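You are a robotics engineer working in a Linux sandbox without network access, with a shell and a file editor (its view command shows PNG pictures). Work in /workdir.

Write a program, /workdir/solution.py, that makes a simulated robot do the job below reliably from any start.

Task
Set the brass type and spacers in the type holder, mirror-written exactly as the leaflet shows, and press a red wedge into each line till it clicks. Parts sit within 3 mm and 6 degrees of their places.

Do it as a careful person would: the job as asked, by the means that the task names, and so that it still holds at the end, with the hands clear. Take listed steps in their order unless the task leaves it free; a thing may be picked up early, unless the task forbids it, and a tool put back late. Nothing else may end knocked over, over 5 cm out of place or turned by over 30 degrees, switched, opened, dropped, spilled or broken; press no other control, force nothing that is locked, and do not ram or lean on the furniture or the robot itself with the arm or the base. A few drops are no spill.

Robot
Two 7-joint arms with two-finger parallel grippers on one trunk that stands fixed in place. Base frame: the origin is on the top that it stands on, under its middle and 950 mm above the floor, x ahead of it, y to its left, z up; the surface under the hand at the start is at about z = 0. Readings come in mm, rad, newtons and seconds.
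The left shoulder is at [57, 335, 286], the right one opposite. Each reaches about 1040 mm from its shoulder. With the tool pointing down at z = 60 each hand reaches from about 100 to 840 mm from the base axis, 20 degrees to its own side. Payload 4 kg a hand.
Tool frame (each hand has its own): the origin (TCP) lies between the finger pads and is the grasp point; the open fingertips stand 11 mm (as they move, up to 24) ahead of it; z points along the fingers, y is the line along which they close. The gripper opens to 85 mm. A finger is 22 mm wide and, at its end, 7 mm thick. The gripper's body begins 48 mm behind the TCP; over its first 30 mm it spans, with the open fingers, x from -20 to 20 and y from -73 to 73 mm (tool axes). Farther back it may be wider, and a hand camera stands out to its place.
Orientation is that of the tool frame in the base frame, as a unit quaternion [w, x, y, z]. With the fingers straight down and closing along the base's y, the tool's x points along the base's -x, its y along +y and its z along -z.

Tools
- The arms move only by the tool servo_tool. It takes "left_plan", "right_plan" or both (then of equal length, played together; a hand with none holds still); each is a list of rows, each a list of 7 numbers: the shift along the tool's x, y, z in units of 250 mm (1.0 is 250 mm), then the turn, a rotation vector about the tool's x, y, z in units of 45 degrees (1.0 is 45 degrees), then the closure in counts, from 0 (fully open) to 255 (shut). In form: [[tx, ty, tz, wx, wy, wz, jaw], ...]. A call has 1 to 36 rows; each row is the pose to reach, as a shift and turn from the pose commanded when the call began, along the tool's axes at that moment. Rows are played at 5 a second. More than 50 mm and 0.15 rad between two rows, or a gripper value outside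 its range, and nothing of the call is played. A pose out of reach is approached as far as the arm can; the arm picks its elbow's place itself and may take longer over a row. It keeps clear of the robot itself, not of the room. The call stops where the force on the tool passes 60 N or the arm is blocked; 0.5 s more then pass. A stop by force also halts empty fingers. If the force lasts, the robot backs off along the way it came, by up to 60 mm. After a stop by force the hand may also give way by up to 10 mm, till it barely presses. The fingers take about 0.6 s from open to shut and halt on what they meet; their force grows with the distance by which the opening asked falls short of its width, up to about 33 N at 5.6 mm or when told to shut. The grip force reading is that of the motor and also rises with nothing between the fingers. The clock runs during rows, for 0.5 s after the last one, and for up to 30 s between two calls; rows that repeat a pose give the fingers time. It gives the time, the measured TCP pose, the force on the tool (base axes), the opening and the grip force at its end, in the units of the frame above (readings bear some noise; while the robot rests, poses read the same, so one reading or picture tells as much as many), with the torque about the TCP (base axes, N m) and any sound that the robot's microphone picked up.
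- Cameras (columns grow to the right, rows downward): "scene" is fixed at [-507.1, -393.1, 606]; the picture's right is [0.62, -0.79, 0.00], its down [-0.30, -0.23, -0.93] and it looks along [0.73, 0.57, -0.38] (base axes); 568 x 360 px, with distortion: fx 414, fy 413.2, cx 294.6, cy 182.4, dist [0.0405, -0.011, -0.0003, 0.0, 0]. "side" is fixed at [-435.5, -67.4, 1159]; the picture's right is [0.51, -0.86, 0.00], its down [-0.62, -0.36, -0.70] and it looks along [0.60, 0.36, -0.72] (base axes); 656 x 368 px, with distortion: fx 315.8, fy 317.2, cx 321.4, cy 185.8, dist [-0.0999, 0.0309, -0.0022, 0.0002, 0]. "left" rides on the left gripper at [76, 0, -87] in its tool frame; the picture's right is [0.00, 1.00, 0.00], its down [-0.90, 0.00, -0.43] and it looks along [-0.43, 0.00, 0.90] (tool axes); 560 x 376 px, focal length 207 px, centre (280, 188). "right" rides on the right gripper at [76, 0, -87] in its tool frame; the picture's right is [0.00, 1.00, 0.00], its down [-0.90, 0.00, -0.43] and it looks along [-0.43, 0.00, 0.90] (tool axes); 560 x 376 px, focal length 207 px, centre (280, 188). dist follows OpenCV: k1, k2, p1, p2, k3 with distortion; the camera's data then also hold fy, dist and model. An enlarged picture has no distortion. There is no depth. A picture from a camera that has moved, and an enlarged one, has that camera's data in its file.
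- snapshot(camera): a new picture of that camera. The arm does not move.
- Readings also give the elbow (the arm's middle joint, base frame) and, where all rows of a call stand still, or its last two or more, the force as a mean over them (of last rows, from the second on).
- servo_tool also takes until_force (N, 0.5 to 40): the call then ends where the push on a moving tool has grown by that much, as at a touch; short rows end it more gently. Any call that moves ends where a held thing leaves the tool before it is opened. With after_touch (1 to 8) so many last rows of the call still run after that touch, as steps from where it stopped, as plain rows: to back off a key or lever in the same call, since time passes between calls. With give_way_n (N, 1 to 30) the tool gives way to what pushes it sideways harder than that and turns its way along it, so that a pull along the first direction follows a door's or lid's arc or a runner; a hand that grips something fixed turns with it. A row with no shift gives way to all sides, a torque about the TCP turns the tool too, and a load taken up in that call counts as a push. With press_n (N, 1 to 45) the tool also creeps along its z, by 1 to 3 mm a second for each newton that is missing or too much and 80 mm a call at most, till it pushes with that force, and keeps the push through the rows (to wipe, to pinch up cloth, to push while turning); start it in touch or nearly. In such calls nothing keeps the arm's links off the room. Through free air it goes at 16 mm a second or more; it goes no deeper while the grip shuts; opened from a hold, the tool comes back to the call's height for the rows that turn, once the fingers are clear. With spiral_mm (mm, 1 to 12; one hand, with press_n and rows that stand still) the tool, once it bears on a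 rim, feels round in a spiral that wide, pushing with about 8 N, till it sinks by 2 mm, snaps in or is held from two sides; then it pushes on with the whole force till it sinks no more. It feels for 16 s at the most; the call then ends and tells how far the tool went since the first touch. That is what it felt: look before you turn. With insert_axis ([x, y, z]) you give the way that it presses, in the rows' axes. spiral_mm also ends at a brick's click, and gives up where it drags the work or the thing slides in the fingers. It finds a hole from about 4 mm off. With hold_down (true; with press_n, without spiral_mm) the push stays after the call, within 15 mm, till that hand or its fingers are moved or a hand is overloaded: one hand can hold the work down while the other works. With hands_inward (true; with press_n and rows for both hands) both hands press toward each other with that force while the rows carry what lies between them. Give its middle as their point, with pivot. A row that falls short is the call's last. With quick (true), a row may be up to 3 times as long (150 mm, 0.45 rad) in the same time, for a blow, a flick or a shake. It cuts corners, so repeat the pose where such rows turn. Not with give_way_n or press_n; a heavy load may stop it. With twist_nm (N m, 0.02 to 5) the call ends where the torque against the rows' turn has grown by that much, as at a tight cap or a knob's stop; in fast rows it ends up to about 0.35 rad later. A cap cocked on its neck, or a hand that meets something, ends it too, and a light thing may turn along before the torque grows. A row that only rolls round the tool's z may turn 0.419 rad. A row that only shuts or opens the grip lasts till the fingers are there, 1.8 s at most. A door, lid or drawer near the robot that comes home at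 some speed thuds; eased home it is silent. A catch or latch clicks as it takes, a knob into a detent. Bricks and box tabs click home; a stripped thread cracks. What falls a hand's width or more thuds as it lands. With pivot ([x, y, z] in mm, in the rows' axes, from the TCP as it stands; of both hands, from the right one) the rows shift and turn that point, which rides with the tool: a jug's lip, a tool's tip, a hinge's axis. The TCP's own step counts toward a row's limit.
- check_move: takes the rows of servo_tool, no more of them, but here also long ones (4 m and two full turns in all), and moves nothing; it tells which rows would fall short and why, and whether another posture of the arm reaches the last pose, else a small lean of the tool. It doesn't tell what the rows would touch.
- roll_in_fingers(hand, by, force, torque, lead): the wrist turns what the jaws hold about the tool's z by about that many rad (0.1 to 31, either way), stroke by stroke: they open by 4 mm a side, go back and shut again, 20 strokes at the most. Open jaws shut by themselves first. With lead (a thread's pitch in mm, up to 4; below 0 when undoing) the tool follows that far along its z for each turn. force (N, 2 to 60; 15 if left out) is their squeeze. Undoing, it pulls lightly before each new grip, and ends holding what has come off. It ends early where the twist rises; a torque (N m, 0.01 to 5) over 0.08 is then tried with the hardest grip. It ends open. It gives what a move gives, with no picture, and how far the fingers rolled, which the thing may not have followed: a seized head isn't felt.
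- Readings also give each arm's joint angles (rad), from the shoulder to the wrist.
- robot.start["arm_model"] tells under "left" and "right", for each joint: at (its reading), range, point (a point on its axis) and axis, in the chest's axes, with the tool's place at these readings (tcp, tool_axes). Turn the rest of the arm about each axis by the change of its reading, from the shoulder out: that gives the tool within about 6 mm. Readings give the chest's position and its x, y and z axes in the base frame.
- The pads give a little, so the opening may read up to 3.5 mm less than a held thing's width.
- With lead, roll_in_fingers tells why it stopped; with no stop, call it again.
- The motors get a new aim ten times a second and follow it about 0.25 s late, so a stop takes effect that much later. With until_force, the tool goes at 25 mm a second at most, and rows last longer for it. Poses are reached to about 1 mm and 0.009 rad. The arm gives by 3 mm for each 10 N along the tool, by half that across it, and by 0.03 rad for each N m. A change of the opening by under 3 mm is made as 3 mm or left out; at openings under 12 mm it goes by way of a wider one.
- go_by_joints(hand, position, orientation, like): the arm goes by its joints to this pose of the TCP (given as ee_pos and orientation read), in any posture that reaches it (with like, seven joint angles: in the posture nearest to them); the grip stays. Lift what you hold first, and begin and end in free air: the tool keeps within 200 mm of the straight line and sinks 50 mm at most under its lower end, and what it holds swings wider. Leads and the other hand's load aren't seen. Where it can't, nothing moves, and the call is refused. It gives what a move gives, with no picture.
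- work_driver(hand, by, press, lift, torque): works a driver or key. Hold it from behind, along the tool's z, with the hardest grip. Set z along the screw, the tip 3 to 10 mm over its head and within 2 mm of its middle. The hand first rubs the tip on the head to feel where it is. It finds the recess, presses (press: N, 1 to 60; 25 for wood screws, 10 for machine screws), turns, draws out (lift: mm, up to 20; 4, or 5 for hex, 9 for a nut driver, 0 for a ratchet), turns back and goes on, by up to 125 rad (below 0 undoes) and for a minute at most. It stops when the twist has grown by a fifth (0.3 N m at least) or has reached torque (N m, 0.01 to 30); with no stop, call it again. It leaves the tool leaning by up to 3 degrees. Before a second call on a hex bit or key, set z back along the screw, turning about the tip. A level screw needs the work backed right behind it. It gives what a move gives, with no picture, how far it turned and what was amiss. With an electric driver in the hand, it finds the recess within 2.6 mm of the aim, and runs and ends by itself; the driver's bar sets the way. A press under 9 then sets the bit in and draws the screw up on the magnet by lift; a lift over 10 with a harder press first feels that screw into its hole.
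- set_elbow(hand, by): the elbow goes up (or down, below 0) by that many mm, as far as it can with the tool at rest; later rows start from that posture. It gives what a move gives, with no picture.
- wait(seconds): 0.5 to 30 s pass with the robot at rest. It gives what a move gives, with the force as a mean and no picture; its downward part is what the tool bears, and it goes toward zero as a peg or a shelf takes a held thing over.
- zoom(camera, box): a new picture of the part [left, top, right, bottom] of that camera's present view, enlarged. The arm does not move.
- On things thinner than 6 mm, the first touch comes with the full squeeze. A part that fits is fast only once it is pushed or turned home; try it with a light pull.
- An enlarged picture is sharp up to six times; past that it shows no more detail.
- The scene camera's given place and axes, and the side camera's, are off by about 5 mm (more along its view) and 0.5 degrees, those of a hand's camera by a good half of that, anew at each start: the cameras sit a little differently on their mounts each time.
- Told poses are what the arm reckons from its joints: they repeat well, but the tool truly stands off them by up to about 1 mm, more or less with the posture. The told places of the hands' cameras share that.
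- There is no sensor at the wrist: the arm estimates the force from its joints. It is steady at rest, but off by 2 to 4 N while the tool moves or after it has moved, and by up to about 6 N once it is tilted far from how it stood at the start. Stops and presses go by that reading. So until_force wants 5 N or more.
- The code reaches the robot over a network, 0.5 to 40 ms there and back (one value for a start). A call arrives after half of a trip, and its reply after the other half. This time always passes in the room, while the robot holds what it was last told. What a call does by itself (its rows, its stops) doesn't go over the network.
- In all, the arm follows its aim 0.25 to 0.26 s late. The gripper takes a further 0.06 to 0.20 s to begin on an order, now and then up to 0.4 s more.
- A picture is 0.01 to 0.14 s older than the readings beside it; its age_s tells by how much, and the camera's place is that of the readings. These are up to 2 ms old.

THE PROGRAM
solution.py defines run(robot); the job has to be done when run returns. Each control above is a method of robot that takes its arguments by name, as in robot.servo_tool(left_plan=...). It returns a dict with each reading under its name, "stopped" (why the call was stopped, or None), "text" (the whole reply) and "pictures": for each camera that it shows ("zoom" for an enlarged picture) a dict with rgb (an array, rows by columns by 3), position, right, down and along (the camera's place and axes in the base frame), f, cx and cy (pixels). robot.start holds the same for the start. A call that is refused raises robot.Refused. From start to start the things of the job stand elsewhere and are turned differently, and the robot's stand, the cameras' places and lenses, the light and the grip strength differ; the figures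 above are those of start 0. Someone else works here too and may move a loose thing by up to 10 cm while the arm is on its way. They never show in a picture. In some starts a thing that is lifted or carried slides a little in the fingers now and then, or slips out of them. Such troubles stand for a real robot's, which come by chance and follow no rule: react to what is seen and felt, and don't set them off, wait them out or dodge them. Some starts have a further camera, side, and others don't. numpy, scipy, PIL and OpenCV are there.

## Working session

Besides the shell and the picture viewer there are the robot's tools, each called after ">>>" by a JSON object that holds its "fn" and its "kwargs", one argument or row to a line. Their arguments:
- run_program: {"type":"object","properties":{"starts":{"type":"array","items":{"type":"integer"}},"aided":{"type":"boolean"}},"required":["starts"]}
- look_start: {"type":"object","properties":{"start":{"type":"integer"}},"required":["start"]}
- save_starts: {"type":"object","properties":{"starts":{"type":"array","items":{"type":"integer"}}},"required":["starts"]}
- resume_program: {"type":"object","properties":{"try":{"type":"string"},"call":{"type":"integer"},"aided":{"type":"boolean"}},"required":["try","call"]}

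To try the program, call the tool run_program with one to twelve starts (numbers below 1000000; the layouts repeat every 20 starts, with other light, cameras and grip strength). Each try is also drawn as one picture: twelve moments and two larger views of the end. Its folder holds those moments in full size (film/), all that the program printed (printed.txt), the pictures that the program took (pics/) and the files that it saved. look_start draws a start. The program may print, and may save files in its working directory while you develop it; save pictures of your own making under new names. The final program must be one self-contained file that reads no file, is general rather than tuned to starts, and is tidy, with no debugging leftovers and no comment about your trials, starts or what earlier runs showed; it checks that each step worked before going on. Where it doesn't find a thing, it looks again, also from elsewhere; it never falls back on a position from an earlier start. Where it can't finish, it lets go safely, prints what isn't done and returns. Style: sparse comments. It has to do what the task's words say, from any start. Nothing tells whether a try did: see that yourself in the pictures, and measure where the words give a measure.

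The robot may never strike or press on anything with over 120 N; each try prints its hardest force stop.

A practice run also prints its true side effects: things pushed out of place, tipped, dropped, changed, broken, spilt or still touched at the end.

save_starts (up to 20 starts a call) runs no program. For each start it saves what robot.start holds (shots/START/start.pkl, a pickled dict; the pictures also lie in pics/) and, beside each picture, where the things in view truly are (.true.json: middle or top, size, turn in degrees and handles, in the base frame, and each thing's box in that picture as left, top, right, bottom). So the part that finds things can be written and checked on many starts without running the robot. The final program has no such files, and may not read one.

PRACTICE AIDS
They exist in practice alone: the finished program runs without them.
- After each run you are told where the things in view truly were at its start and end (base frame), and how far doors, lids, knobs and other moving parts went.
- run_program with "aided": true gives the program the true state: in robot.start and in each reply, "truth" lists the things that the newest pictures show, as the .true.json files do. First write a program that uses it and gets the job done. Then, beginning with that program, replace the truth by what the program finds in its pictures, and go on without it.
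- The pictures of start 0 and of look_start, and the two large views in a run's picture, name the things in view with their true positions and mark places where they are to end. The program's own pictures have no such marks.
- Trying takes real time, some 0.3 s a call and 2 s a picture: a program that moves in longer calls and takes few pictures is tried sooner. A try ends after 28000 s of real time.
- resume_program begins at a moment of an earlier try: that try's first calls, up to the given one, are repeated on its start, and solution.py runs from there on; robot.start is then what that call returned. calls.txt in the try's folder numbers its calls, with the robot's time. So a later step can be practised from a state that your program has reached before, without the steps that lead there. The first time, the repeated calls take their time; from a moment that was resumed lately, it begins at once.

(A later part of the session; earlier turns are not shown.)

View /workdir/v/a.png

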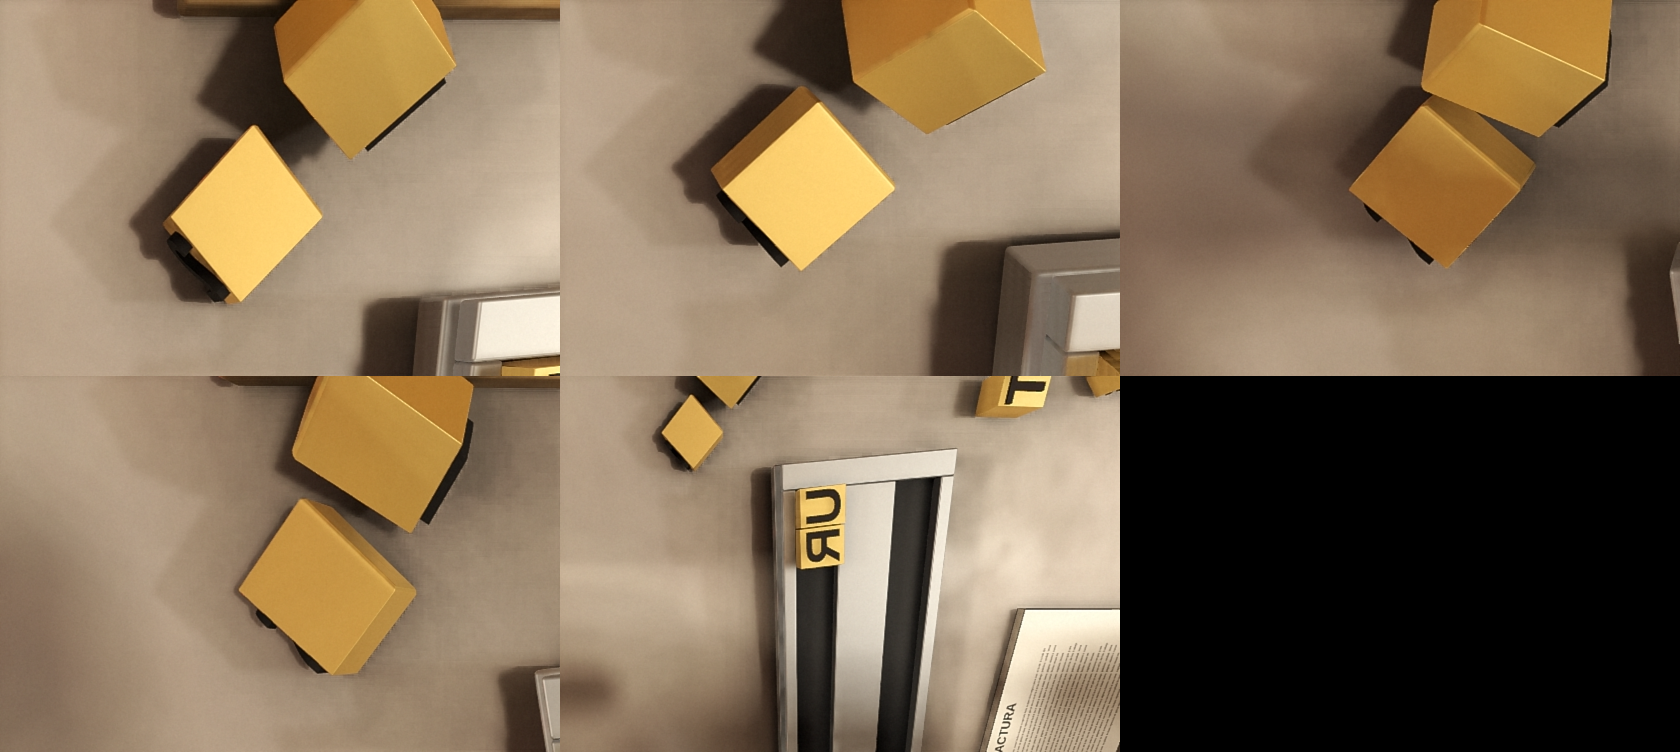

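```bash
cd /workdir; cat mk.sh; wc -l dev/*.py; cat dev/p0.py dev/p1.py
```

```text
#!/bin/bash
cd /workdir; cat dev/p0.py dev/p1.py dev/p2.py dev/p3.py dev/p4.py dev/p5.py $(for f in "$@"; do echo dev/$f.py; done) > solution.py; python -m py_compile solution.py; wc -l solution.py
   49 dev/dbg.py
   35 dev/e1.py
   20 dev/e2.py
   29 dev/e3.py
   14 dev/e4.py
    9 dev/e5.py
   12 dev/e6.py
   82 dev/old_p4.py
  120 dev/p0.py
  308 dev/p1.py
  161 dev/p2.py
  191 dev/p3.py
  183 dev/p4.py
  315 dev/p5.py
  109 dev/v0.py
   70 dev/xlib.py
 1707 total
"""Sets two lines of brass type in the type holder and locks each with a red wedge."""
import cv2
import numpy as np
from scipy.spatial import ConvexHull, cKDTree
from scipy.spatial.transform import Rotation

# The leaflet's lines, from the holder's plain end toward its red strip.
LINES = (("U", "R", "B", "A", "N", "I", "S", "M", "O", "wedge"),
         ("wide", "T", "O", "M", "O", "thin", "2", "wide", "wedge"))
SPARES = ("E", "L")

# Width in mm, and the mirrored outline in tenths of a mm with the black on its left.
LETTERS = {
    "U": (16.25, "-67,77 -67,-27 -63,-44 -53,-61 -35,-72 -12,-78 12,-78 35,-72 53,-61 63,-44 67,-27 67,77 36,77 "
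                 "35,-26 28,-41 20,-49 8,-53 -8,-53 -20,-49 -28,-41 -35,-26 -36,77"),
    "R": (17.2, "-16,77 -35,73 -49,65 -57,55 -63,41 -63,21 -58,8 -46,-5 -29,-13 -70,-77 -35,-77 0,-18 39,-18 39,-77 "
                "71,-77 71,77 / 39,52 39,7 -10,7 -23,12 -30,23 -30,38 -22,48 -10,52"),
    "B": (16.6, "-11,77 -30,74 -47,67 -57,53 -59,35 -55,19 -41,4 -60,-8 -67,-24 -68,-43 -61,-58 -45,-71 -20,-77 "
                "68,-77 68,77 / 36,-9 36,-52 -10,-52 -26,-50 -35,-38 -36,-23 -29,-14 -17,-9 / "
                "36,53 36,15 -6,15 -20,20 -26,30 -27,42 -19,50 -7,53"),
    "A": (17.8, "-19,77 -75,-77 -44,-77 -30,-38 30,-38 44,-77 75,-77 19,77 / 0,53 21,-12 -21,-12"),
    "N": (15.05, "-66,77 -66,-77 -29,-77 37,36 37,-77 66,-77 66,77 29,77 -37,-36 -37,77"),
    "I": (8.8, "-16,77 -16,-77 16,-77 16,77"),
    "S": (15.5, "-16,79 -41,74 -55,62 -63,41 -32,36 -23,50 -13,55 7,56 21,51 29,41 26,27 16,20 -34,9 -50,2 -59,-6 "
                "-66,-19 -68,-30 -66,-44 -60,-58 -46,-71 -19,-79 19,-79 46,-70 61,-55 66,-37 37,-32 31,-45 21,-52 "
                "7,-55 -11,-55 -25,-52 -35,-42 -34,-26 -21,-16 27,-5 47,5 56,16 59,28 59,44 55,57 42,71 18,79"),
    "M": (19.2, "-78,77 -78,-77 -50,-77 -50,44 -11,-77 11,-77 50,44 50,-77 78,-77 78,77 36,77 0,-34 -36,77"),
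    "O": (18.45, "-15,79 -39,72 -60,56 -73,35 -78,10 -78,-10 -73,-35 -60,-56 -39,-72 -15,-79 15,-79 39,-72 60,-56 "
                 "73,-35 78,-10 78,10 73,35 60,56 39,72 15,79 / 10,53 25,48 36,37 43,22 46,0 43,-22 36,-37 25,-48 "
                 "10,-53 -10,-53 -25,-48 -36,-37 -43,-22 -46,0 -43,22 -36,37 -25,48 -10,53"),
    "T": (14.2, "-65,77 -65,52 -16,52 -16,-77 16,-77 16,52 65,52 65,77"),
    "2": (13.0, "-9,79 -32,73 -44,63 -50,49 -52,36 -50,19 -37,-1 7,-38 16,-53 -54,-53 -54,-78 53,-78 53,-56 45,-41 "
                "27,-20 -9,11 -17,22 -20,34 -18,46 -9,53 5,54 16,47 22,33 52,34 45,57 34,70 16,77"),
    "E": (13.6, "-58,77 -58,52 31,52 31,13 -51,13 -51,-11 31,-11 31,-52 -62,-52 -62,-77 62,-77 62,77"),
    "L": (12.5, "26,77 26,-52 -58,-52 -58,-77 58,-77 58,77"),
}
BODY, RELIEF = 21.0, 1.9

EX, EY, EZ = np.eye(3)
QUARTER_TURNS = np.round(Rotation.create_group("O").as_matrix())


def unit(v):
    v = np.asarray(v, float)
    return v / (np.linalg.norm(v, axis=-1, keepdims=True) + 1e-12)


def spin(vector):
    return Rotation.from_rotvec(vector).as_matrix()


def about(axis, degrees):
    return spin(unit(axis) * np.radians(degrees))


def turn_of(R):
    return Rotation.from_matrix(R).as_rotvec()


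def squared(R):
    """The same box's axes, renamed so that z points up most."""
    return max(R @ QUARTER_TURNS, key=lambda Q: Q[2, 2])


def angle_of(R):
    return np.degrees(np.linalg.norm(turn_of(R)))


def wrap(degrees):
    return (degrees + 180) % 360 - 180


def bearing(v):
    return np.degrees(np.arctan2(v[1], v[0]))


def grid(xs, ys, z=0.0):
    x, y = np.meshgrid(xs, ys)
    return np.dstack([x, y, np.full(x.shape, float(z))])


class Pose:
    def __init__(self, p=(0, 0, 0), R=np.eye(3)):
        self.p, self.R = np.array(p, float), np.array(R, float)

    def __call__(self, points):
        return np.asarray(points, float) @ self.R.T + self.p

    def __mul__(self, other):
        return Pose(self(other.p), self.R @ other.R)

    def inv(self):
        return Pose(-self.R.T @ self.p, self.R.T)

    def moved(self, shift, turn=(0, 0, 0)):
        return Pose(self.p + shift, spin(turn) @ self.R)

    @property
    def yaw(self):
        return bearing(self.R[:, 1]) - 90


def strokes(segments, spacing, inset=0.0):
    """Points along (start, end) segments, their directions and the length that each stands for."""
    points, along, lengths = [], [], []
    for a, b in np.asarray(segments, float):
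        length = np.linalg.norm(b - a) - 2 * inset
        n = max(1, round(length / spacing))
        points.append(a + (inset + (np.arange(n)[:, None] + 0.5) / n * length) * unit(b - a))
        along += [unit(b - a)] * n
        lengths += [length / n] * n
    return np.vstack(points), np.array(along), np.array(lengths)


def loop(corners):
    return list(zip(corners, np.roll(corners, -1, 0)))


def rectangle(x0, x1, y0, y1, z):
    return np.array([(x0, y0, z), (x1, y0, z), (x1, y1, z), (x0, y1, z)], float)


# ---------------------------------------------------------------- seeing

LOOSE, RESTING, PINCHED = (10, 10, 5, 0.15, 0.15, 0.3), (10, 10, 0.03, 3e-4, 3e-4, 0.3), (3, 0.2, 3, 0.003, 0.1, 0.003)


class View:
    """A hand camera's picture; mount is the camera's true pose in its told frame."""

    def __init__(self, picture, mount, balance=1.0):
        axes = np.stack([picture[k] for k in ("right", "down", "along")], 1)
        self.told = Pose(picture["position"], Rotation.from_matrix(axes).as_matrix())
        self.pose = self.told * mount
        self.f, self.centre = picture["f"], np.array([picture["cx"], picture["cy"]]) - 0.5
        self.rgb = cv2.GaussianBlur((picture["rgb"] * balance).astype(np.float32), (0, 0), 0.7)
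        r, g, b = np.moveaxis(self.rgb, -1, 0)
        chroma = [cv2.GaussianBlur(c, (0, 0), 0.7) for c in (1.8 * (r - g), 1.2 * (g - b))]
        self.tone = np.dstack([0.35 * r + 0.5 * g + 0.15 * b + 20] + chroma)
        self.size = np.array(self.rgb.shape[1::-1])
        self.screens = []

    def pixels(self, points):
        q = (points - self.pose.p) @ self.pose.R
        return self.centre + self.f * q[..., :2] / np.maximum(q[..., 2:], 1.0)

    def pixel_size(self, point):
        return float((point - self.pose.p) @ self.pose.R[:, 2]) / self.f

    def sees(self, points, screens=()):
        uv = self.pixels(points)
        seen = np.all((uv > 2) & (uv < self.size - 3), -1)
        for pose, half in (*self.screens, *screens):
            eye = (self.pose.p - pose.p) @ pose.R
            rays = (points - self.pose.p) @ pose.R + 1e-9
            a, b = (-half - eye) / rays, (half - eye) / rays
            enter, leave = np.minimum(a, b).max(-1), np.maximum(a, b).min(-1)
            seen &= (enter > leave) | (enter > 0.995)
        return seen

    def sample(self, image, points):
        uv = self.pixels(points).astype(np.float32)
        return cv2.remap(image, uv[..., 0], uv[..., 1], cv2.INTER_LINEAR, borderMode=cv2.BORDER_REPLICATE)

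    def find_edges(self, points, along, dark, reach):
        """For each model point: its search direction, the offset (mm) of the edge seen, its strength."""
        normal = unit(np.cross(along, points - self.pose.p))
        pixel = self.pixel_size(points.mean(0))
        step = max(pixel / 2, reach / 10)
        gap = max(1, round(pixel / step))
        count = int(reach / step) + gap + 2
        offsets = np.arange(-count, count + 1) * step
        band = points[:, None] + offsets[:, None] * normal[:, None]
        profile = sum(self.sample(self.tone, band + k * along[:, None]) for k in (-0.4, 0, 0.4))
        change = (profile[:, 2 * gap:] - profile[:, :-2 * gap]) / profile[..., :1].mean(1, keepdims=True)
        offsets = offsets[gap:-gap]
        side = np.sign(np.sum(normal * dark, 1))[:, None]
        darkening = -side * (change[..., 0] + 0.3 * change[..., 2])
        strength = np.where(side == 0, np.linalg.norm(change, axis=2), np.maximum(darkening, 0))
        inner = strength[:, 1:-1]
        peaks = (inner >= strength[:, :-2]) & (inner > strength[:, 2:])
        merit = peaks * inner / (inner + 0.15) * np.exp(-(offsets[1:-1] / reach) ** 2)
        k, i = merit.argmax(1) + 1, np.arange(len(points))
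        a, b, c = strength[i, k - 1], strength[i, k], strength[i, k + 1]
        offset = offsets[k] + step * np.clip(0.5 * (a - c) / np.minimum(a - 2 * b + c, -1e-6), -0.5, 0.5)
        return normal, offset, b * peaks[i, k - 1]


class Shape:
    """A kind of piece about its body's middle: x along the line, y the letter's up, z its face."""

    def __init__(self, name, colour, width, height, glyph="", foot=None):
        self.name, self.colour = name, colour
        self.half = x, y, z = np.array([width, BODY, height]) / 2
        rings = [rectangle(-x, x, -y, y, z), rectangle(-x, x, -y, y, -z)]
        if foot:
            rings[1:] = rectangle(-x, x, -y, y, foot[2] - z), rectangle(-foot[0], foot[0], -foot[1], foot[1], -z)
        self.corners = np.vstack(rings)
        edges = loop(rings[0]) + loop(rings[-1]) + [e for a, b in zip(rings, rings[1:]) for e in zip(a, b)]
        edges += loop(rings[1])[1::2] if foot else []
        self.edges = strokes(edges, 1.5, 0.4)
        planes = ConvexHull(self.corners).equations
        self.normals = planes[:, :3]
        self.borders = np.abs(self.edges[0] @ planes[:, :3].T + planes[:, 3]) < 1e-6
        self.skin = np.vstack([self.edges[0][::2], *(grid(np.linspace(-x, x, 5), np.linspace(-y, y, 5), k * z).reshape(-1, 3)
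                                                    for k in (0, 1))])
        flips = [np.eye(3), np.diag([-1, -1, 1]), np.diag([1, -1, -1]), np.diag([-1, 1, -1])]
        self.twins = flips if colour == "grey" else flips[:2 if name in ("O", "I", "N", "wedge") else 1]
        self.glyph = None
        if glyph:
            loops = [np.array([(*map(int, v.split(",")), 10 * z) for v in part.split()]) / 10
                     for part in glyph.split("/")]
            self.glyph = strokes([e for corners in loops for e in loop(corners)], 1.5)
            self.ink = cv2.fillPoly(np.zeros((300, 300), np.uint8),
                                    [np.int32(c[:, :2] * 10 + 150.5) for c in loops], 1)
            self.face = grid(np.arange(0.4 - x, x - 0.3, 0.5), np.arange(-9, 9.1, 0.5), z).reshape(-1, 3)
            self.corners = np.vstack([self.corners, loops[0] + RELIEF * EZ])
            self.skin = np.vstack([self.skin, self.glyph[0][::2] + RELIEF * EZ])

    def behind_ink(self, points, eye):
        """Whether the raised letter lies between points on the face and the eye."""
        rays = eye - points
        rise = self.half[2] + RELIEF - points[:, 2:]
        spots = points + np.array([0, 0.33, 0.67, 1])[:, None, None] * rays * rise / np.maximum(rays[:, 2:], 5)
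        col, row = np.moveaxis(np.clip(spots[..., :2] * 10 + 150.5, 0, 299).astype(int), -1, 0)
        return self.ink[row, col].any(0)

    def outline(self, eye):
        """The edges that show from the eye: points, directions, lengths, dark sides."""
        points, along, lengths = self.edges
        facing = unit(eye - points) @ self.normals.T > 0.04
        show = (facing & self.borders).any(1)
        if self.glyph is None or unit(eye)[2] < 0.35:
            return points[show], along[show], lengths[show], 0 * along[show]
        show &= (points[:, 2] < self.half[2] - 0.1) | ~self.behind_ink(points, eye)
        marks, ways, spans = self.glyph
        dark = np.cross(EZ, ways)
        raised = np.sum(dark * (eye - marks), 1) > 0
        clear = raised | ~self.behind_ink(marks - 0.5 * dark, eye)
        marks = marks + raised[:, None] * RELIEF * EZ
        return (np.vstack([points[show], marks[clear]]), np.vstack([along[show], ways[clear]]),
                np.r_[lengths[show], spans[clear]], np.vstack([0 * along[show], dark[clear]]))


SHAPES = {name: Shape(name, "brass", width, 21.5, glyph) for name, (width, glyph) in LETTERS.items()}
SHAPES.update(wide=Shape("wide", "grey", 26.9, 20), thin=Shape("thin", "grey", 7.7, 20),
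              wedge=Shape("wedge", "red", 13.8, 21.3, foot=(3.8, 9.8, 7)))


class Piece:
    def __init__(self, shape, pose):
        self.shape, self.pose = shape, pose
        self.score, self.match, self.views, self.sure = 0.0, 0.0, [], False

    @property
    def name(self):
        return self.shape.name

    @property
    def corners(self):
        return self.pose(self.shape.corners)

    @property
    def box(self):
        return self.pose, self.shape.half

    @property
    def upright(self):
        return self.pose.R[2, 2] > 0.996

    @property
    def standing(self):
        return self.pose.R[2, 2] > 0.72

    @property
    def lean(self):
        return np.degrees(np.arccos(min(1.0, np.abs(self.pose.R[2]).max())))

    def evidence(self, view, reach, screens):
        points, along, lengths, dark = self.shape.outline(self.pose.inv()(view.pose.p))
        points = self.pose(points)
        normal, offset, strength = view.find_edges(points, along @ self.pose.R.T, dark @ self.pose.R.T, reach)
        return points, normal, offset, strength / (strength + 0.07), lengths * view.sees(points, screens)

    def fit(self, views, reaches=(1.8, 1.2, 0.8, 0.6), screens=(), play=LOOSE, axes=np.eye(3)):
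        """Draws the pose onto the edges seen; play says how free it is along and about the axes."""
        start, both = self.pose, np.kron(np.eye(2), axes)
        stiffness = both @ np.diag(np.array(play) ** -2.0) @ both.T
        for reach in reaches:
            A, b = stiffness, -stiffness @ np.r_[self.pose.p - start.p, turn_of(self.pose.R @ start.R.T)]
            for view in views:
                points, normal, offset, clarity, lengths = self.evidence(view, reach, screens)
                weight = lengths * clarity ** 2 / (1 + (2.5 * offset / reach) ** 2) / reach ** 2
                J = np.c_[normal, np.cross(points - self.pose.p, normal)]
                A, b = A + J.T @ (J * weight[:, None]), b + J.T @ (weight * offset)
            step = np.linalg.solve(A, b)
            self.pose = self.pose.moved(step[:3], step[3:])
        return self.judge(views, screens)

    def judge(self, views, screens=()):
        """Sets match (the share of the outline that is seen) and score (to compare guesses by)."""
        found = total = ink = 0.0
        for view in views:
            slack = 0.15 + 0.5 * view.pixel_size(self.pose.p)
            _, _, offset, clarity, lengths = self.evidence(view, 2 * slack, screens)
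            found += lengths @ (clarity * np.exp(-0.5 * (offset / slack) ** 2))
            total += lengths.sum()
            ink += self.ink_score(view, screens)
        self.match = found / max(total, 40.0)
        self.score = (found - 0.3 * total + ink) / max(len(views), 1)
        return self

    def ink_score(self, view, screens):
        """How well the black in the view agrees with the raised letter."""
        shape, eye = self.shape, self.pose.inv()(view.pose.p)
        if shape.glyph is None:
            return 0.0
        slant = unit(eye - shape.half[2] * EZ)[2]
        if slant < 0.3:
            points = self.pose(shape.face[shape.behind_ink(shape.face, 1e4 * EZ)] + 0.6 * RELIEF * EZ)
            seen = view.sees(points, [(self.pose, shape.half + 0.3), *screens])
            if seen.sum() < 20:
                return 0.0
            red = view.sample(view.rgb, np.vstack([self.pose.p + 5 * unit(view.pose.p - self.pose.p), points[seen]])[None])[0, :, 0]
            return 30 * (np.mean(red[1:] < 0.25 * red[0] + 18) - 0.5) * min(1, 3 * seen.mean())
        points = self.pose(shape.face)
        seen = view.sees(points, screens)
        if seen.mean() < 0.5:
            return 0.0
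        black = shape.behind_ink(shape.face, eye)[seen]
        gold = view.sample(view.rgb, points[None, seen])[0] @ [1, 0, -0.8]
        return 200 * slant * (-unit(black - black.mean()) @ unit(gold - gold.mean()) - 0.55)


def colour_at(views, points):
    samples = [view.sample(view.rgb, points[None])[0][view.sees(points)] for view in views]
    r, g, b = np.vstack(samples + [np.zeros((1, 3))]).mean(0) + 3
    if r > 2.3 * g:
        return "red"
    return "brass" if r > 1.45 * b else "grey"


def ridges(view, points):
    """Edges seen on a level grid of points, as thin lines that hold twice their direction."""
    tone = view.sample(view.tone, points)
    dx, dy = (cv2.Sobel(tone, cv2.CV_32F, k, 1 - k) / (8 * tone[..., :1]) for k in (1, 0))
    field = np.dstack([(dx * dx - dy * dy).sum(2), 2 * (dx * dy).sum(2)])
    energy = cv2.GaussianBlur((dx * dx + dy * dy).sum(2), (0, 0), 1.3)
    seen = cv2.erode(view.sees(points).astype(np.float32), np.ones((5, 5)))
    return np.dstack([field / (1.6 * energy + 0.02 ** 2)[..., None] * seen[..., None], seen])


class Slices:
    """Where the views agree on edges, plane by plane, over a patch of the table."""

    STEP, LEVEL = 0.7, 22.0

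    def __init__(self, views, centre, half):
        self.centre, self.half = np.array(centre[:2], float), np.array(half, float)
        self.origin = self.centre - self.half - 30
        points = grid(*(a + np.arange(0, 2 * h + 60, self.STEP) for a, h in zip(self.origin, self.half)), self.LEVEL)
        self.views = [view for view in views if view.sees(points[::20, ::20]).any()]
        self.maps = [ridges(view, points) for view in self.views]

    def agreement(self, points):
        total = np.zeros(points.shape, np.float32)
        x, y, z = np.moveaxis(points, -1, 0).astype(np.float32)
        for view, edges in zip(self.views, self.maps):
            (ex, ey), ez = ((view.pose.p[:2] - self.origin) / self.STEP).tolist(), float(view.pose.p[2])
            scale = (ez - self.LEVEL) / self.STEP / (ez - z)
            total += cv2.remap(edges, ex + (x - float(view.pose.p[0])) * scale,
                               ey + (y - float(view.pose.p[1])) * scale, cv2.INTER_LINEAR)
        return total[..., :2] / np.maximum(total[..., 2:], min(3, len(self.views)))

    def cloud(self, top=72):
        """Points on the edges of whatever stands here, and twice each edge's direction."""
        xs, ys = (np.arange(c - h, c + h) for c, h in zip(self.centre, self.half))
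        found = []
        for z in np.arange(0, top, 2.0):
            plane = grid(xs, ys, z)
            field = self.agreement(plane)
            strength = np.hypot(field[..., 0], field[..., 1])
            merit = strength + 3 * cv2.GaussianBlur(np.maximum(strength - 0.4, 0), (0, 0), 2.5)
            found.append([a[strength > 0.55] for a in (plane, field, merit)])
        points, ways, merit = map(np.concatenate, zip(*found))
        wins, votes = np.zeros((2, len(points)))
        for view in self.views:
            seen = view.sees(points)
            col, row = np.int32(view.pixels(points[seen]) + 0.5).T
            best = np.zeros(view.size[::-1], np.float32)
            np.maximum.at(best, (row, col), merit[seen])
            wins[seen] += merit[seen] > 0.85 * cv2.dilate(best, np.ones((3, 3)))[row, col]
            votes += seen
        sure = (votes >= 3) & (wins > 0.7 * votes)
        return points[sure], unit(ways[sure])

    def faces(self, heights, centre, half, slope=np.eye(3)):
        """Rectangles with one side as long as a body, best first: (score, pose, width)."""
        nx, ny = (np.array(half) / self.STEP).astype(int)
        plane = grid(np.arange(-nx, nx + 1) * self.STEP, np.arange(-ny, ny + 1) * self.STEP)
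        end, spans, found = round(BODY / 2 / self.STEP), np.arange(5, 21), []
        for z in heights:
            frame = Pose([*centre[:2], z], slope)
            field = cv2.GaussianBlur(self.agreement(frame(plane)), (0, 0), 0.6)
            for angle in range(0, 180, 6):
                R = about(EZ, angle)
                mid = (np.abs(R[:2, :2].T) @ [nx, ny]).astype(int) + 22
                across = field @ np.float32([np.cos(np.radians(2 * angle)), np.sin(np.radians(2 * angle))])
                across = cv2.warpAffine(across, np.c_[R[:2, :2].T, mid - R[:2, :2].T @ [nx, ny]], tuple(2 * mid))
                stubs = cv2.blur(across, (9, 1))
                rows, cols = np.nonzero(np.maximum(stubs[:-2 * end], stubs[2 * end:]) < -0.17)
                if not len(rows):
                    continue
                rows, cols = rows[:, None] + end, np.clip(cols[:, None], 21, 2 * mid[0] - 22)
                flanks, run = cv2.blur(across, (1, 2 * end - 3)), np.cumsum(across, 1)
                sides = np.stack([flanks[rows, cols + k] for k in (-spans, spans)] + [
                    (run[rows + k, cols - spans] - run[rows + k, cols + spans - 1]) / (2 * spans - 1) for k in (-end, end)])
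                score = 0.6 * sides.mean(0) + 0.4 * sides.min(0)
                best, span = score.max(1), spans[score.argmax(1)]
                for i in np.flatnonzero(best > 0.24):
                    at = R @ [cols[i, 0] - mid[0], rows[i, 0] - mid[1], 0] * self.STEP
                    found.append((best[i], frame, at, R, 2 * span[i] * self.STEP))
        kept, spots = [], np.zeros((0, 3))
        for score, frame, at, R, width in sorted(found, key=lambda f: -f[0]):
            if not (np.linalg.norm(spots - frame(at), axis=1) < 6).any():
                kept.append((score, frame * Pose(at, R), width))
                spots = np.vstack([spots, frame(at)])
        return kept
```

```bash
cd /workdir; cat dev/p2.py dev/p3.py
```

```text
SUPPORTS = 0.0, 9.0
LEANS = [about(about(EZ, way) @ EX, lean) for lean, step in ((16, 60), (32, 30)) for way in range(0, 360, step)]
PATCH = grid(np.arange(-15, 16) * 0.7, np.arange(-15, 16) * 0.7)


def letter_patterns():
    keys, golds, faces = [], [], []
    for name in LETTERS:
        shape = SHAPES[name]
        ink = cv2.GaussianBlur(shape.ink.astype(np.float32), (0, 0), 5)
        for angle in range(0, 360, 10):
            spots = (PATCH @ about(EZ, angle)).reshape(-1, 3)
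            face = (np.abs(spots[:, 0]) < shape.half[0] - 0.3) & (np.abs(spots[:, 1]) < 9.8)
            col, row = np.clip(spots[:, :2] * 10 + 150.5, 0, 299).astype(int).T
            keys.append((shape, angle))
            golds.append(unit(face * (ink[row, col][face].mean() - ink[row, col])))
            faces.append(face)
    return keys, np.float32(golds).T, np.float32(faces).T


PATTERNS = letter_patterns()


def read_letters(views, frame):
    """The likeliest letters whose raised faces lie in the frame's plane, near its origin."""
    keys, golds, faces = PATTERNS
    steps = np.arange(-21, 22) * 0.7
    points = frame(grid(steps, steps))
    patches = [view.sample(view.rgb, points) @ np.float32([1, 0, -0.8])
               for view in views if view.sees(points[6::30, 6::30]).all()]
    if not patches:
        return []
    patch = np.mean([p / (p.std() + 5) for p in patches], 0)
    windows = np.lib.stride_tricks.sliding_window_view(patch, PATCH.shape[:2]).reshape(169, -1)
    spread = np.sqrt(np.maximum(windows ** 2 @ faces - (windows @ faces) ** 2 / faces.sum(0), 1))
    likeness = windows @ golds / spread
    guesses, best = [], likeness.max(0)
    for k in np.argsort(-best)[:12]:
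        (shape, angle), at = keys[k], likeness[:, k].argmax()
        if best[k] > max(0.62, best.max() - 0.08) and all(g.shape is not shape for g in guesses):
            middle = [0.7 * (at % 13 - 6), 0.7 * (at // 13 - 6), -RELIEF - shape.half[2]]
            guesses.append(Piece(shape, frame * Pose(middle, about(EZ, angle))))
    return guesses[:2]


def postures(colour):
    """Each way in which a piece of this colour can stand square to a frame, and its half sizes."""
    for shape in SHAPES.values():
        seen = set()
        for R in QUARTER_TURNS if shape.colour == colour else ():
            key = R.tobytes() if shape.glyph else frozenset(map(tuple, np.round(shape.corners @ R.T, 2)))
            if key not in seen:
                seen.add(key)
                yield shape, R, np.abs(R) @ shape.half


POSTURES = {colour: list(postures(colour)) for colour in ("brass", "grey", "red")}


def off_support(low):
    return min(abs(low - z) for z in SUPPORTS)


def merit(piece):
    habit = 6 * (piece.shape.colour == "grey" and abs(piece.pose.R[2, 2]) > 0.72)
    return piece.score + habit - 8 * max(0.0, off_support(piece.corners[:, 2].min()) - 0.8)


def blocks_under(views, frame, width, colours):
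    """Pieces that could have this blank rectangle as their top."""
    def misfit(half):
        low = frame.p[2] - half[2] * frame.R[2, 2] - np.abs(frame.R[2]) @ half
        return abs(2 * half[0] - width) + abs(2 * half[1] - BODY) + 0.7 * off_support(low)

    guesses = []
    for colour in colours:
        ranked = sorted((p for p in POSTURES[colour] if not p[0].glyph or p[1][2, 2] < 1), key=lambda p: misfit(p[2]))
        count, limit = {"red": (12, 9), "brass": (1, 6), "grey": (2, 6)}[colour]
        guesses += [Piece(shape, frame * Pose(-half[2] * EZ, R)) for shape, R, half in ranked[:count] if misfit(half) < limit]
    return guesses


def identify(piece, views, screens=()):
    """The best of the pieces and postures that fill about the same box."""
    R = squared(piece.pose.R)
    own = np.abs(R.T @ piece.pose.R) @ piece.shape.half
    top = Pose(piece.pose.p + R[:, 2] * own[2], R)
    rivals = [Piece(shape, top * Pose(-half[2] * EZ, Q)).judge(views, screens)
              for shape, Q, half in POSTURES[piece.shape.colour]
              if (np.abs(half - own) < [0.8, 0.8, 1.1]).all() and not (piece.standing and shape.glyph and Q[2, 2] < 1)]
    rivals.sort(key=merit, reverse=True)
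    best = max([piece] + [r.fit(views, (1.0, 0.6, 0.5), screens) for r in rivals[:6]], key=merit)
    best.pose.R, best.views = max(best.pose.R @ best.shape.twins, key=lambda R: R[2, 2]), views
    return best


def overlap(a, b):
    """How deep two boxes reach into each other; below zero, about the gap between them."""
    (A, ha), (B, hb) = a, b
    axes = np.vstack([A.R.T, B.R.T, np.cross(A.R.T[:, None], B.R.T[None]).reshape(9, 3)])
    axes = unit(axes[np.linalg.norm(axes, axis=1) > 0.05])
    return (np.abs(axes @ A.R) @ ha + np.abs(axes @ B.R) @ hb - np.abs(axes @ (A.p - B.p))).min()


def best_guess(views, faces, screens):
    views = [view for view in views if view.sees(faces[0][1].p)]
    guesses = []
    for _, frame, width in faces:
        colour = colour_at(views, frame(grid([-2, 0, 2], [-6, -3, 0, 3, 6]).reshape(-1, 3)))
        guesses += read_letters(views, frame * Pose(0.5 * RELIEF * EZ))
        guesses += blocks_under(views, frame, width, [colour] + ["grey"] * (colour == "brass" and len(faces) > 1))
    guesses = [g.fit(views, (2.0, 1.2, 0.8), screens) for g in guesses]
    piece = max((g for g in guesses if all(overlap(g.box, box) < 2 for box in screens)), key=merit, default=None)
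    if piece and piece.match > 0.38 and piece.score > 8 and merit(piece) > 8:
        return identify(piece, views, screens)


def apart(pieces):
    kept = []
    for piece in sorted(pieces, key=merit, reverse=True):
        if all(overlap(piece.box, other.box) < 2 for other in kept):
            kept.append(piece)
    return kept


def outside(points, boxes, margin):
    keep = np.ones(len(points), bool)
    for pose, half in boxes:
        keep &= (np.abs(pose.inv()(points)) > half + margin).any(1)
    return keep


def corners_in(points, ways):
    """For each edge point, how much edge crosses its direction nearby."""
    pairs = cKDTree(points * [1, 1, 1.3]).query_pairs(9, output_type="ndarray")
    across = np.sum(ways[pairs[:, 0]] * ways[pairs[:, 1]], 1) < -0.5
    return np.bincount(pairs[across].ravel(), minlength=len(points))


def find_pieces(views, centre, half, screens=()):
    """All pieces that the views show on a patch of the table, and edge points of other things."""
    slices, found = Slices(views, centre, half), []
    for face in slices.faces(np.arange(7.5, 37, 1.5), centre, half):
        if all(p.match < 0.6 and p.score < 80 or np.linalg.norm(p.pose.p[:2] - face[1].p[:2]) > 11 for p in found):
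            found += filter(None, [best_guess(views, [face], screens)])
    found = apart(found)
    points, ways = slices.cloud()
    solid = [(p.pose, p.shape.half + [0, 0, 20 * p.upright]) for p in found if p.match > 0.56 or p.score > 80]
    left = outside(points, [*solid, *screens], 3.5) & (points[:, 2] > 17) & (points[:, 2] < 38)
    spots, weights = points[left], corners_in(points[left], ways[left])
    while len(spots) and weights.max() > 7:
        near = np.linalg.norm(spots[:, :2] - spots[weights.argmax(), :2], axis=1) < 24
        spot = np.average(spots[near], 0, weights[near] + 1)
        faces = [face for slope in LEANS for face in slices.faces(spot[2] + np.arange(-8, 7, 2), spot, (27, 27), slope)[:2]]
        faces.sort(key=lambda face: -face[0])
        piece = best_guess(views, faces[:5], screens) if faces else None
        found += filter(None, [piece])
        spots, weights = spots[~near], weights[~near]
    return apart(found), (points, ways)


class HolderShape:
    """The holder about the middle of its base: x toward the plain end, y toward the first line."""

    name, glyph, half = "holder", None, np.array([92.5, 44, 12.5])
    TOP, FLOOR, END, LANES = 25.0, 17.5, 80.5, (24.0, -24.0)

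    def __init__(self):
        self.channels = [rectangle(-self.END, self.END, y - 10.8, y + 10.8, self.TOP) for y in self.LANES]
        self.strip = rectangle(-89.6, -82.75, -38, 38, self.TOP)
        self.corners = np.vstack([rectangle(-92.5, 92.5, -44, 44, z) for z in (0, self.TOP)])
        self.skin = grid(np.linspace(-92, 92, 47), np.linspace(-43, 43, 23), self.TOP).reshape(-1, 3)
        rims = strokes([e for corners in self.channels for e in loop(corners)], 2.0, 1.0)
        paint = strokes(loop(self.strip), 2.0, 1.0)
        self.lines = (*(np.concatenate(pair) for pair in zip(rims, paint)),
                      np.vstack([np.cross(EZ, rims[1]), 0 * paint[1]]))

    def outline(self, eye):
        return self.lines


HOLDER = HolderShape()


def spot_holder(view, centre, half, placed=(), yaws=range(0, 360, 4)):
    """The holder's rough pose and likeness, from a top view of it with the pieces set so far."""
    step = 2.0
    drawing = np.full((97, 97, 3), 130, np.float32)
    paints = [(c, (30, 30, 30)) for c in HOLDER.channels] + [(HOLDER.strip, (150, 25, 25))]
    for piece in placed:
        paints.append((piece.corners[:4], {"brass": (125, 95, 45), "grey": (140, 140, 140), "red": (150, 25, 25)}[piece.shape.colour]))
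    for corners, colour in paints:
        cv2.fillPoly(drawing, [np.int32(16 * (corners[:, :2] / step + 48))], colour, shift=4)
    mask = cv2.fillPoly(np.zeros((97, 97), np.float32), [np.int32(HOLDER.corners[:4, :2] / step + 48)], 1)
    xs, ys = (np.arange(c - h - 96, c + h + 97, step) for c, h in zip(centre, half))
    points = grid(xs, ys, HOLDER.TOP)
    mix = np.float32([[0.3, 0.5, 0.2], [1.5, -1.5, 0]])
    photo = cv2.transform(np.where(view.sees(points)[..., None], view.sample(view.rgb, points), np.float32(100)), mix)
    drawing = cv2.GaussianBlur(cv2.transform(drawing, mix), (0, 0), 0.8)
    best = (-1.0, None)
    for yaw in yaws:
        turn = cv2.getRotationMatrix2D((48, 48), -yaw, 1)
        pattern, where = cv2.warpAffine(drawing, turn, (97, 97)), np.round(cv2.warpAffine(mask, turn, (97, 97)))
        likeness = np.nan_to_num(cv2.matchTemplate(photo, pattern, cv2.TM_CCOEFF_NORMED, mask=where), posinf=0, neginf=0)
        row, col = np.unravel_index(np.where(likeness <= 1, likeness, 0).argmax(), likeness.shape)
        if likeness[row, col] > best[0]:
            best = likeness[row, col], Pose([xs[col + 48], ys[row + 48], 0], about(EZ, yaw))
    return best


def calibrate(views, holder):
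    """Finds how the camera truly sits on the hand, and the holder's pose, from views all round it."""
    spots = [spot_holder(view, holder.pose.p[:2], (20, 20), (), [holder.pose.yaw])[1].p for view in views]
    A = np.vstack([np.c_[np.eye(2), -view.told.R[:2, :2]] for view in views])
    rough = np.linalg.lstsq(A, np.concatenate([spot[:2] for spot in spots]), rcond=None)[0]
    holder.pose, mount = Pose([*rough[:2], 0], about(EZ, holder.pose.yaw)), Pose([*rough[2:], 0])
    stiffness = np.array([4, 4, 6, 0.008, 0.008, 0.008, 1e3, 1e3, 0.1, 0.002, 0.002, 1e3]) ** -2.0
    for reach in (4, 4, 3, 2, 1.2, 0.8, 0.6, 0.6):
        state = np.r_[mount.p, turn_of(mount.R), holder.pose.p * EZ, np.cross(EZ, holder.pose.R[:, 2])]
        A, b = np.diag(stiffness), -stiffness * state
        for view in views:
            view.pose = view.told * mount
            points, normal, offset, clarity, lengths = holder.evidence(view, reach, ())
            weight = lengths * clarity ** 2 / (1 + (2 * offset / reach) ** 2)
            J = np.c_[-normal @ view.pose.R, -np.cross(points - view.pose.p, normal) @ view.pose.R,
                      normal, np.cross(points - holder.pose.p, normal)]
            A, b = A + J.T @ (J * weight[:, None]), b + J.T @ (weight * offset)
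        step = np.linalg.solve(A, b).reshape(4, 3)
        mount, holder.pose = mount * Pose(step[0], spin(step[1])), holder.pose.moved(step[2], step[3])
    for view in views:
        view.pose = view.told * mount
    holder.judge(views)
    return mount


# ---------------------------------------------------------------- moving

DOWN = np.diag([-1.0, 1.0, -1.0])
TIP, WRIST, UPPER_ARM, FOREARM = 24.0, 333.5, 420.8, 314.3
CAMERA = Pose([76, 0, -87 - TIP], np.array([[0, 1, 0], [-0.902, 0, -0.432], [-0.432, 0, 0.902]]).T)


def hand_at(p, yaw, tilt=0.0):
    """A fingertip pose; yaw 0 has the camera toward the robot, and a tilt above 0 raises the camera."""
    return Pose(p, about(EZ, yaw) @ DOWN @ about(EY, tilt))


def hand_boxes(gap):
    """The fingers, their links, the gripper's body, the wrist and the camera about the fingertips' middle."""
    parts = [(0, side * (gap + inner + outer) / 2, x, (outer - inner) / 2, low, high) for side in (-1, 1)
             for x, inner, outer, low, high in ((11, 0, 8, 0, 24), (11, 0, 15, 24, 40), (14, 4, 34, 40, 58), (20, -4, 48, 58, 72))]
    parts += [(0, 0, 22, 70, 72, 102), (0, 0, 48, 48, 102, 380), (50, 0, 50, 50, 98, 160)]
    return [(Pose([x, y, -(low + high) / 2]), np.array([wide, deep, (high - low) / 2])) for x, y, wide, deep, low, high in parts]


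class Arm:
    """One arm; its poses are those of the point between the fingertips."""

    def __init__(self, robot, side):
        self.robot, self.side = robot, side
        self.sign = 1 if side == "left" else -1
        self.shoulder = np.array([57.0, 335 * self.sign, 286])
        self.lens = robot.start["pictures"][side]
        self.mount, self.balance, self.jaw = Pose(), 1.0, 0
        self.note(robot.start)

    def note(self, reply, aim=None):
        """Takes in the readings, and keeps track of the pose commanded, from which rows count."""
        w, x, y, z = reply[self.side + "_orientation"]
        self.pose = Pose(reply[self.side + "_ee_pos"], Rotation.from_quat([x, y, z, w]).as_matrix()) * Pose(TIP * EZ)
        if aim is None or reply["stopped"] or self.miss(aim) > 3:
            aim = self.pose
        self.aim = aim.moved(0.15 * (self.pose.p - aim.p), 0.15 * turn_of(self.pose.R @ aim.R.T))
        self.gap, self.joints = reply[self.side + "_grip_width"], np.degrees(reply[self.side + "_joint angles"])
        self.force, self.reply = np.array(reply[self.side + "_ft_force"]), reply

    def twist(self, pose):
        """How far the hand is wound up from the end of its last joint's travel, in degrees."""
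        return self.sign * (pose.yaw - bearing(pose(-WRIST * EZ) - self.shoulder)) % 360

    def reaches(self, pose, spare=0.0):
        arm = pose(-WRIST * EZ) - self.shoulder
        span, way = np.linalg.norm(arm), unit(arm)
        if not 250 + spare < span < 724 - spare:
            return False
        ahead = (UPPER_ARM ** 2 - FOREARM ** 2 + span ** 2) / (2 * span)
        forearm = unit(arm - ahead * way - np.sqrt(UPPER_ARM ** 2 - ahead ** 2) * unit(EZ - way[2] * way))
        hinge = np.cross(forearm, pose.R[:, 2]) @ pose.R
        simple = 180 - self.twist(pose)
        roll = simple + wrap(self.sign * (bearing(hinge * [1, -1, 0]) - 90) - simple)
        return forearm @ pose.R[:, 2] > -0.3 and max(abs(simple), abs(roll)) < 166

    def path(self, goals, step, start=None):
        """Poses along straight lines through the goals, turning the way that the last joint allows."""
        at, path = start or self.aim, []
        wound = self.twist(at)
        wound += 360 * round((180 - self.joints[6] - wound) / 360)
        for goal in goals:
            swing = wrap(bearing(goal(-WRIST * EZ) - self.shoulder) - bearing(at(-WRIST * EZ) - self.shoulder))
            end = wound + wrap(self.twist(goal) - wound) if abs(wrap(goal.yaw - at.yaw)) < 5 else self.twist(goal)
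            turn = self.sign * (end - wound) + swing
            a, b = (turn_of(about(EZ, -pose.yaw) @ pose.R @ DOWN) for pose in (at, goal))
            angle = np.hypot(np.radians(turn), np.linalg.norm(b - a))
            n = int(max((np.linalg.norm(goal.p - at.p) + TIP * np.linalg.norm(b - a)) / step, angle / 0.135)) + 1
            path += [Pose(at.p + k * (goal.p - at.p), about(EZ, at.yaw + k * turn) @ spin(a + k * (b - a)) @ DOWN)
                     for k in np.arange(1, n + 1) / n]
            at, wound = goal, end
        return path

    def move(self, *goals, gap=None, step=40.0, rest=0, **options):
        """Goes through the goals; tells whether it went all the way."""
        if gap is not None:
            self.jaw = float(np.clip(255 * (1 - gap / 85.2), 0, 255))
        path = self.path(goals, step) or [self.aim]
        path += path[-1:] * rest
        while path:
            origin, rows = (self.aim * Pose(-TIP * EZ)).inv(), []
            while path and len(rows) < 36:
                row = origin * path[0] * Pose(-TIP * EZ)
                if angle_of(row.R) > 170:
                    break
                rows.append([*map(float, row.p / 250), *map(float, turn_of(row.R) / (np.pi / 4)), self.jaw])
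                aim = path.pop(0)
            self.note(self.robot.servo_tool(**{self.side + "_plan": rows}, **options), aim)
            if self.reply["stopped"]:
                return False
        return True

    def miss(self, goal):
        return np.linalg.norm(goal.p - self.pose.p) + 0.5 * angle_of(goal.R @ self.pose.R.T)

    def raise_elbow(self):
        try:
            self.note(self.robot.set_elbow(hand=self.side, by=200))
        except self.robot.Refused:
            pass

    def picture(self, points):
        """An enlarged view that takes in the points."""
        size = np.array(self.lens["rgb"].shape[1::-1])
        q = (self.pose * CAMERA * self.mount).inv()(points)
        uv = [self.lens["cx"], self.lens["cy"]] + self.lens["f"] * q[:, :2] / np.maximum(q[:, 2:], 1)
        low, high = np.clip(uv.min(0), 0, size), np.clip(uv.max(0), 0, size)
        half = max(*(high - low) / size, 1 / 6) * size / 2
        mid = np.clip((low + high) / 2, half, size - half)
        reply = self.robot.zoom(camera=self.side, box=[*map(float, mid - half), *map(float, mid + half)])
        view = View(reply["pictures"]["zoom"], self.mount, self.balance)
        hand = self.pose * Pose((TIP - np.interp(self.gap, [22, 45, 85], [24, 22, 11])) * -EZ)
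        view.screens = [(hand * pose, half + 1) for pose, half in hand_boxes(self.gap)[:8]]
        return view
```

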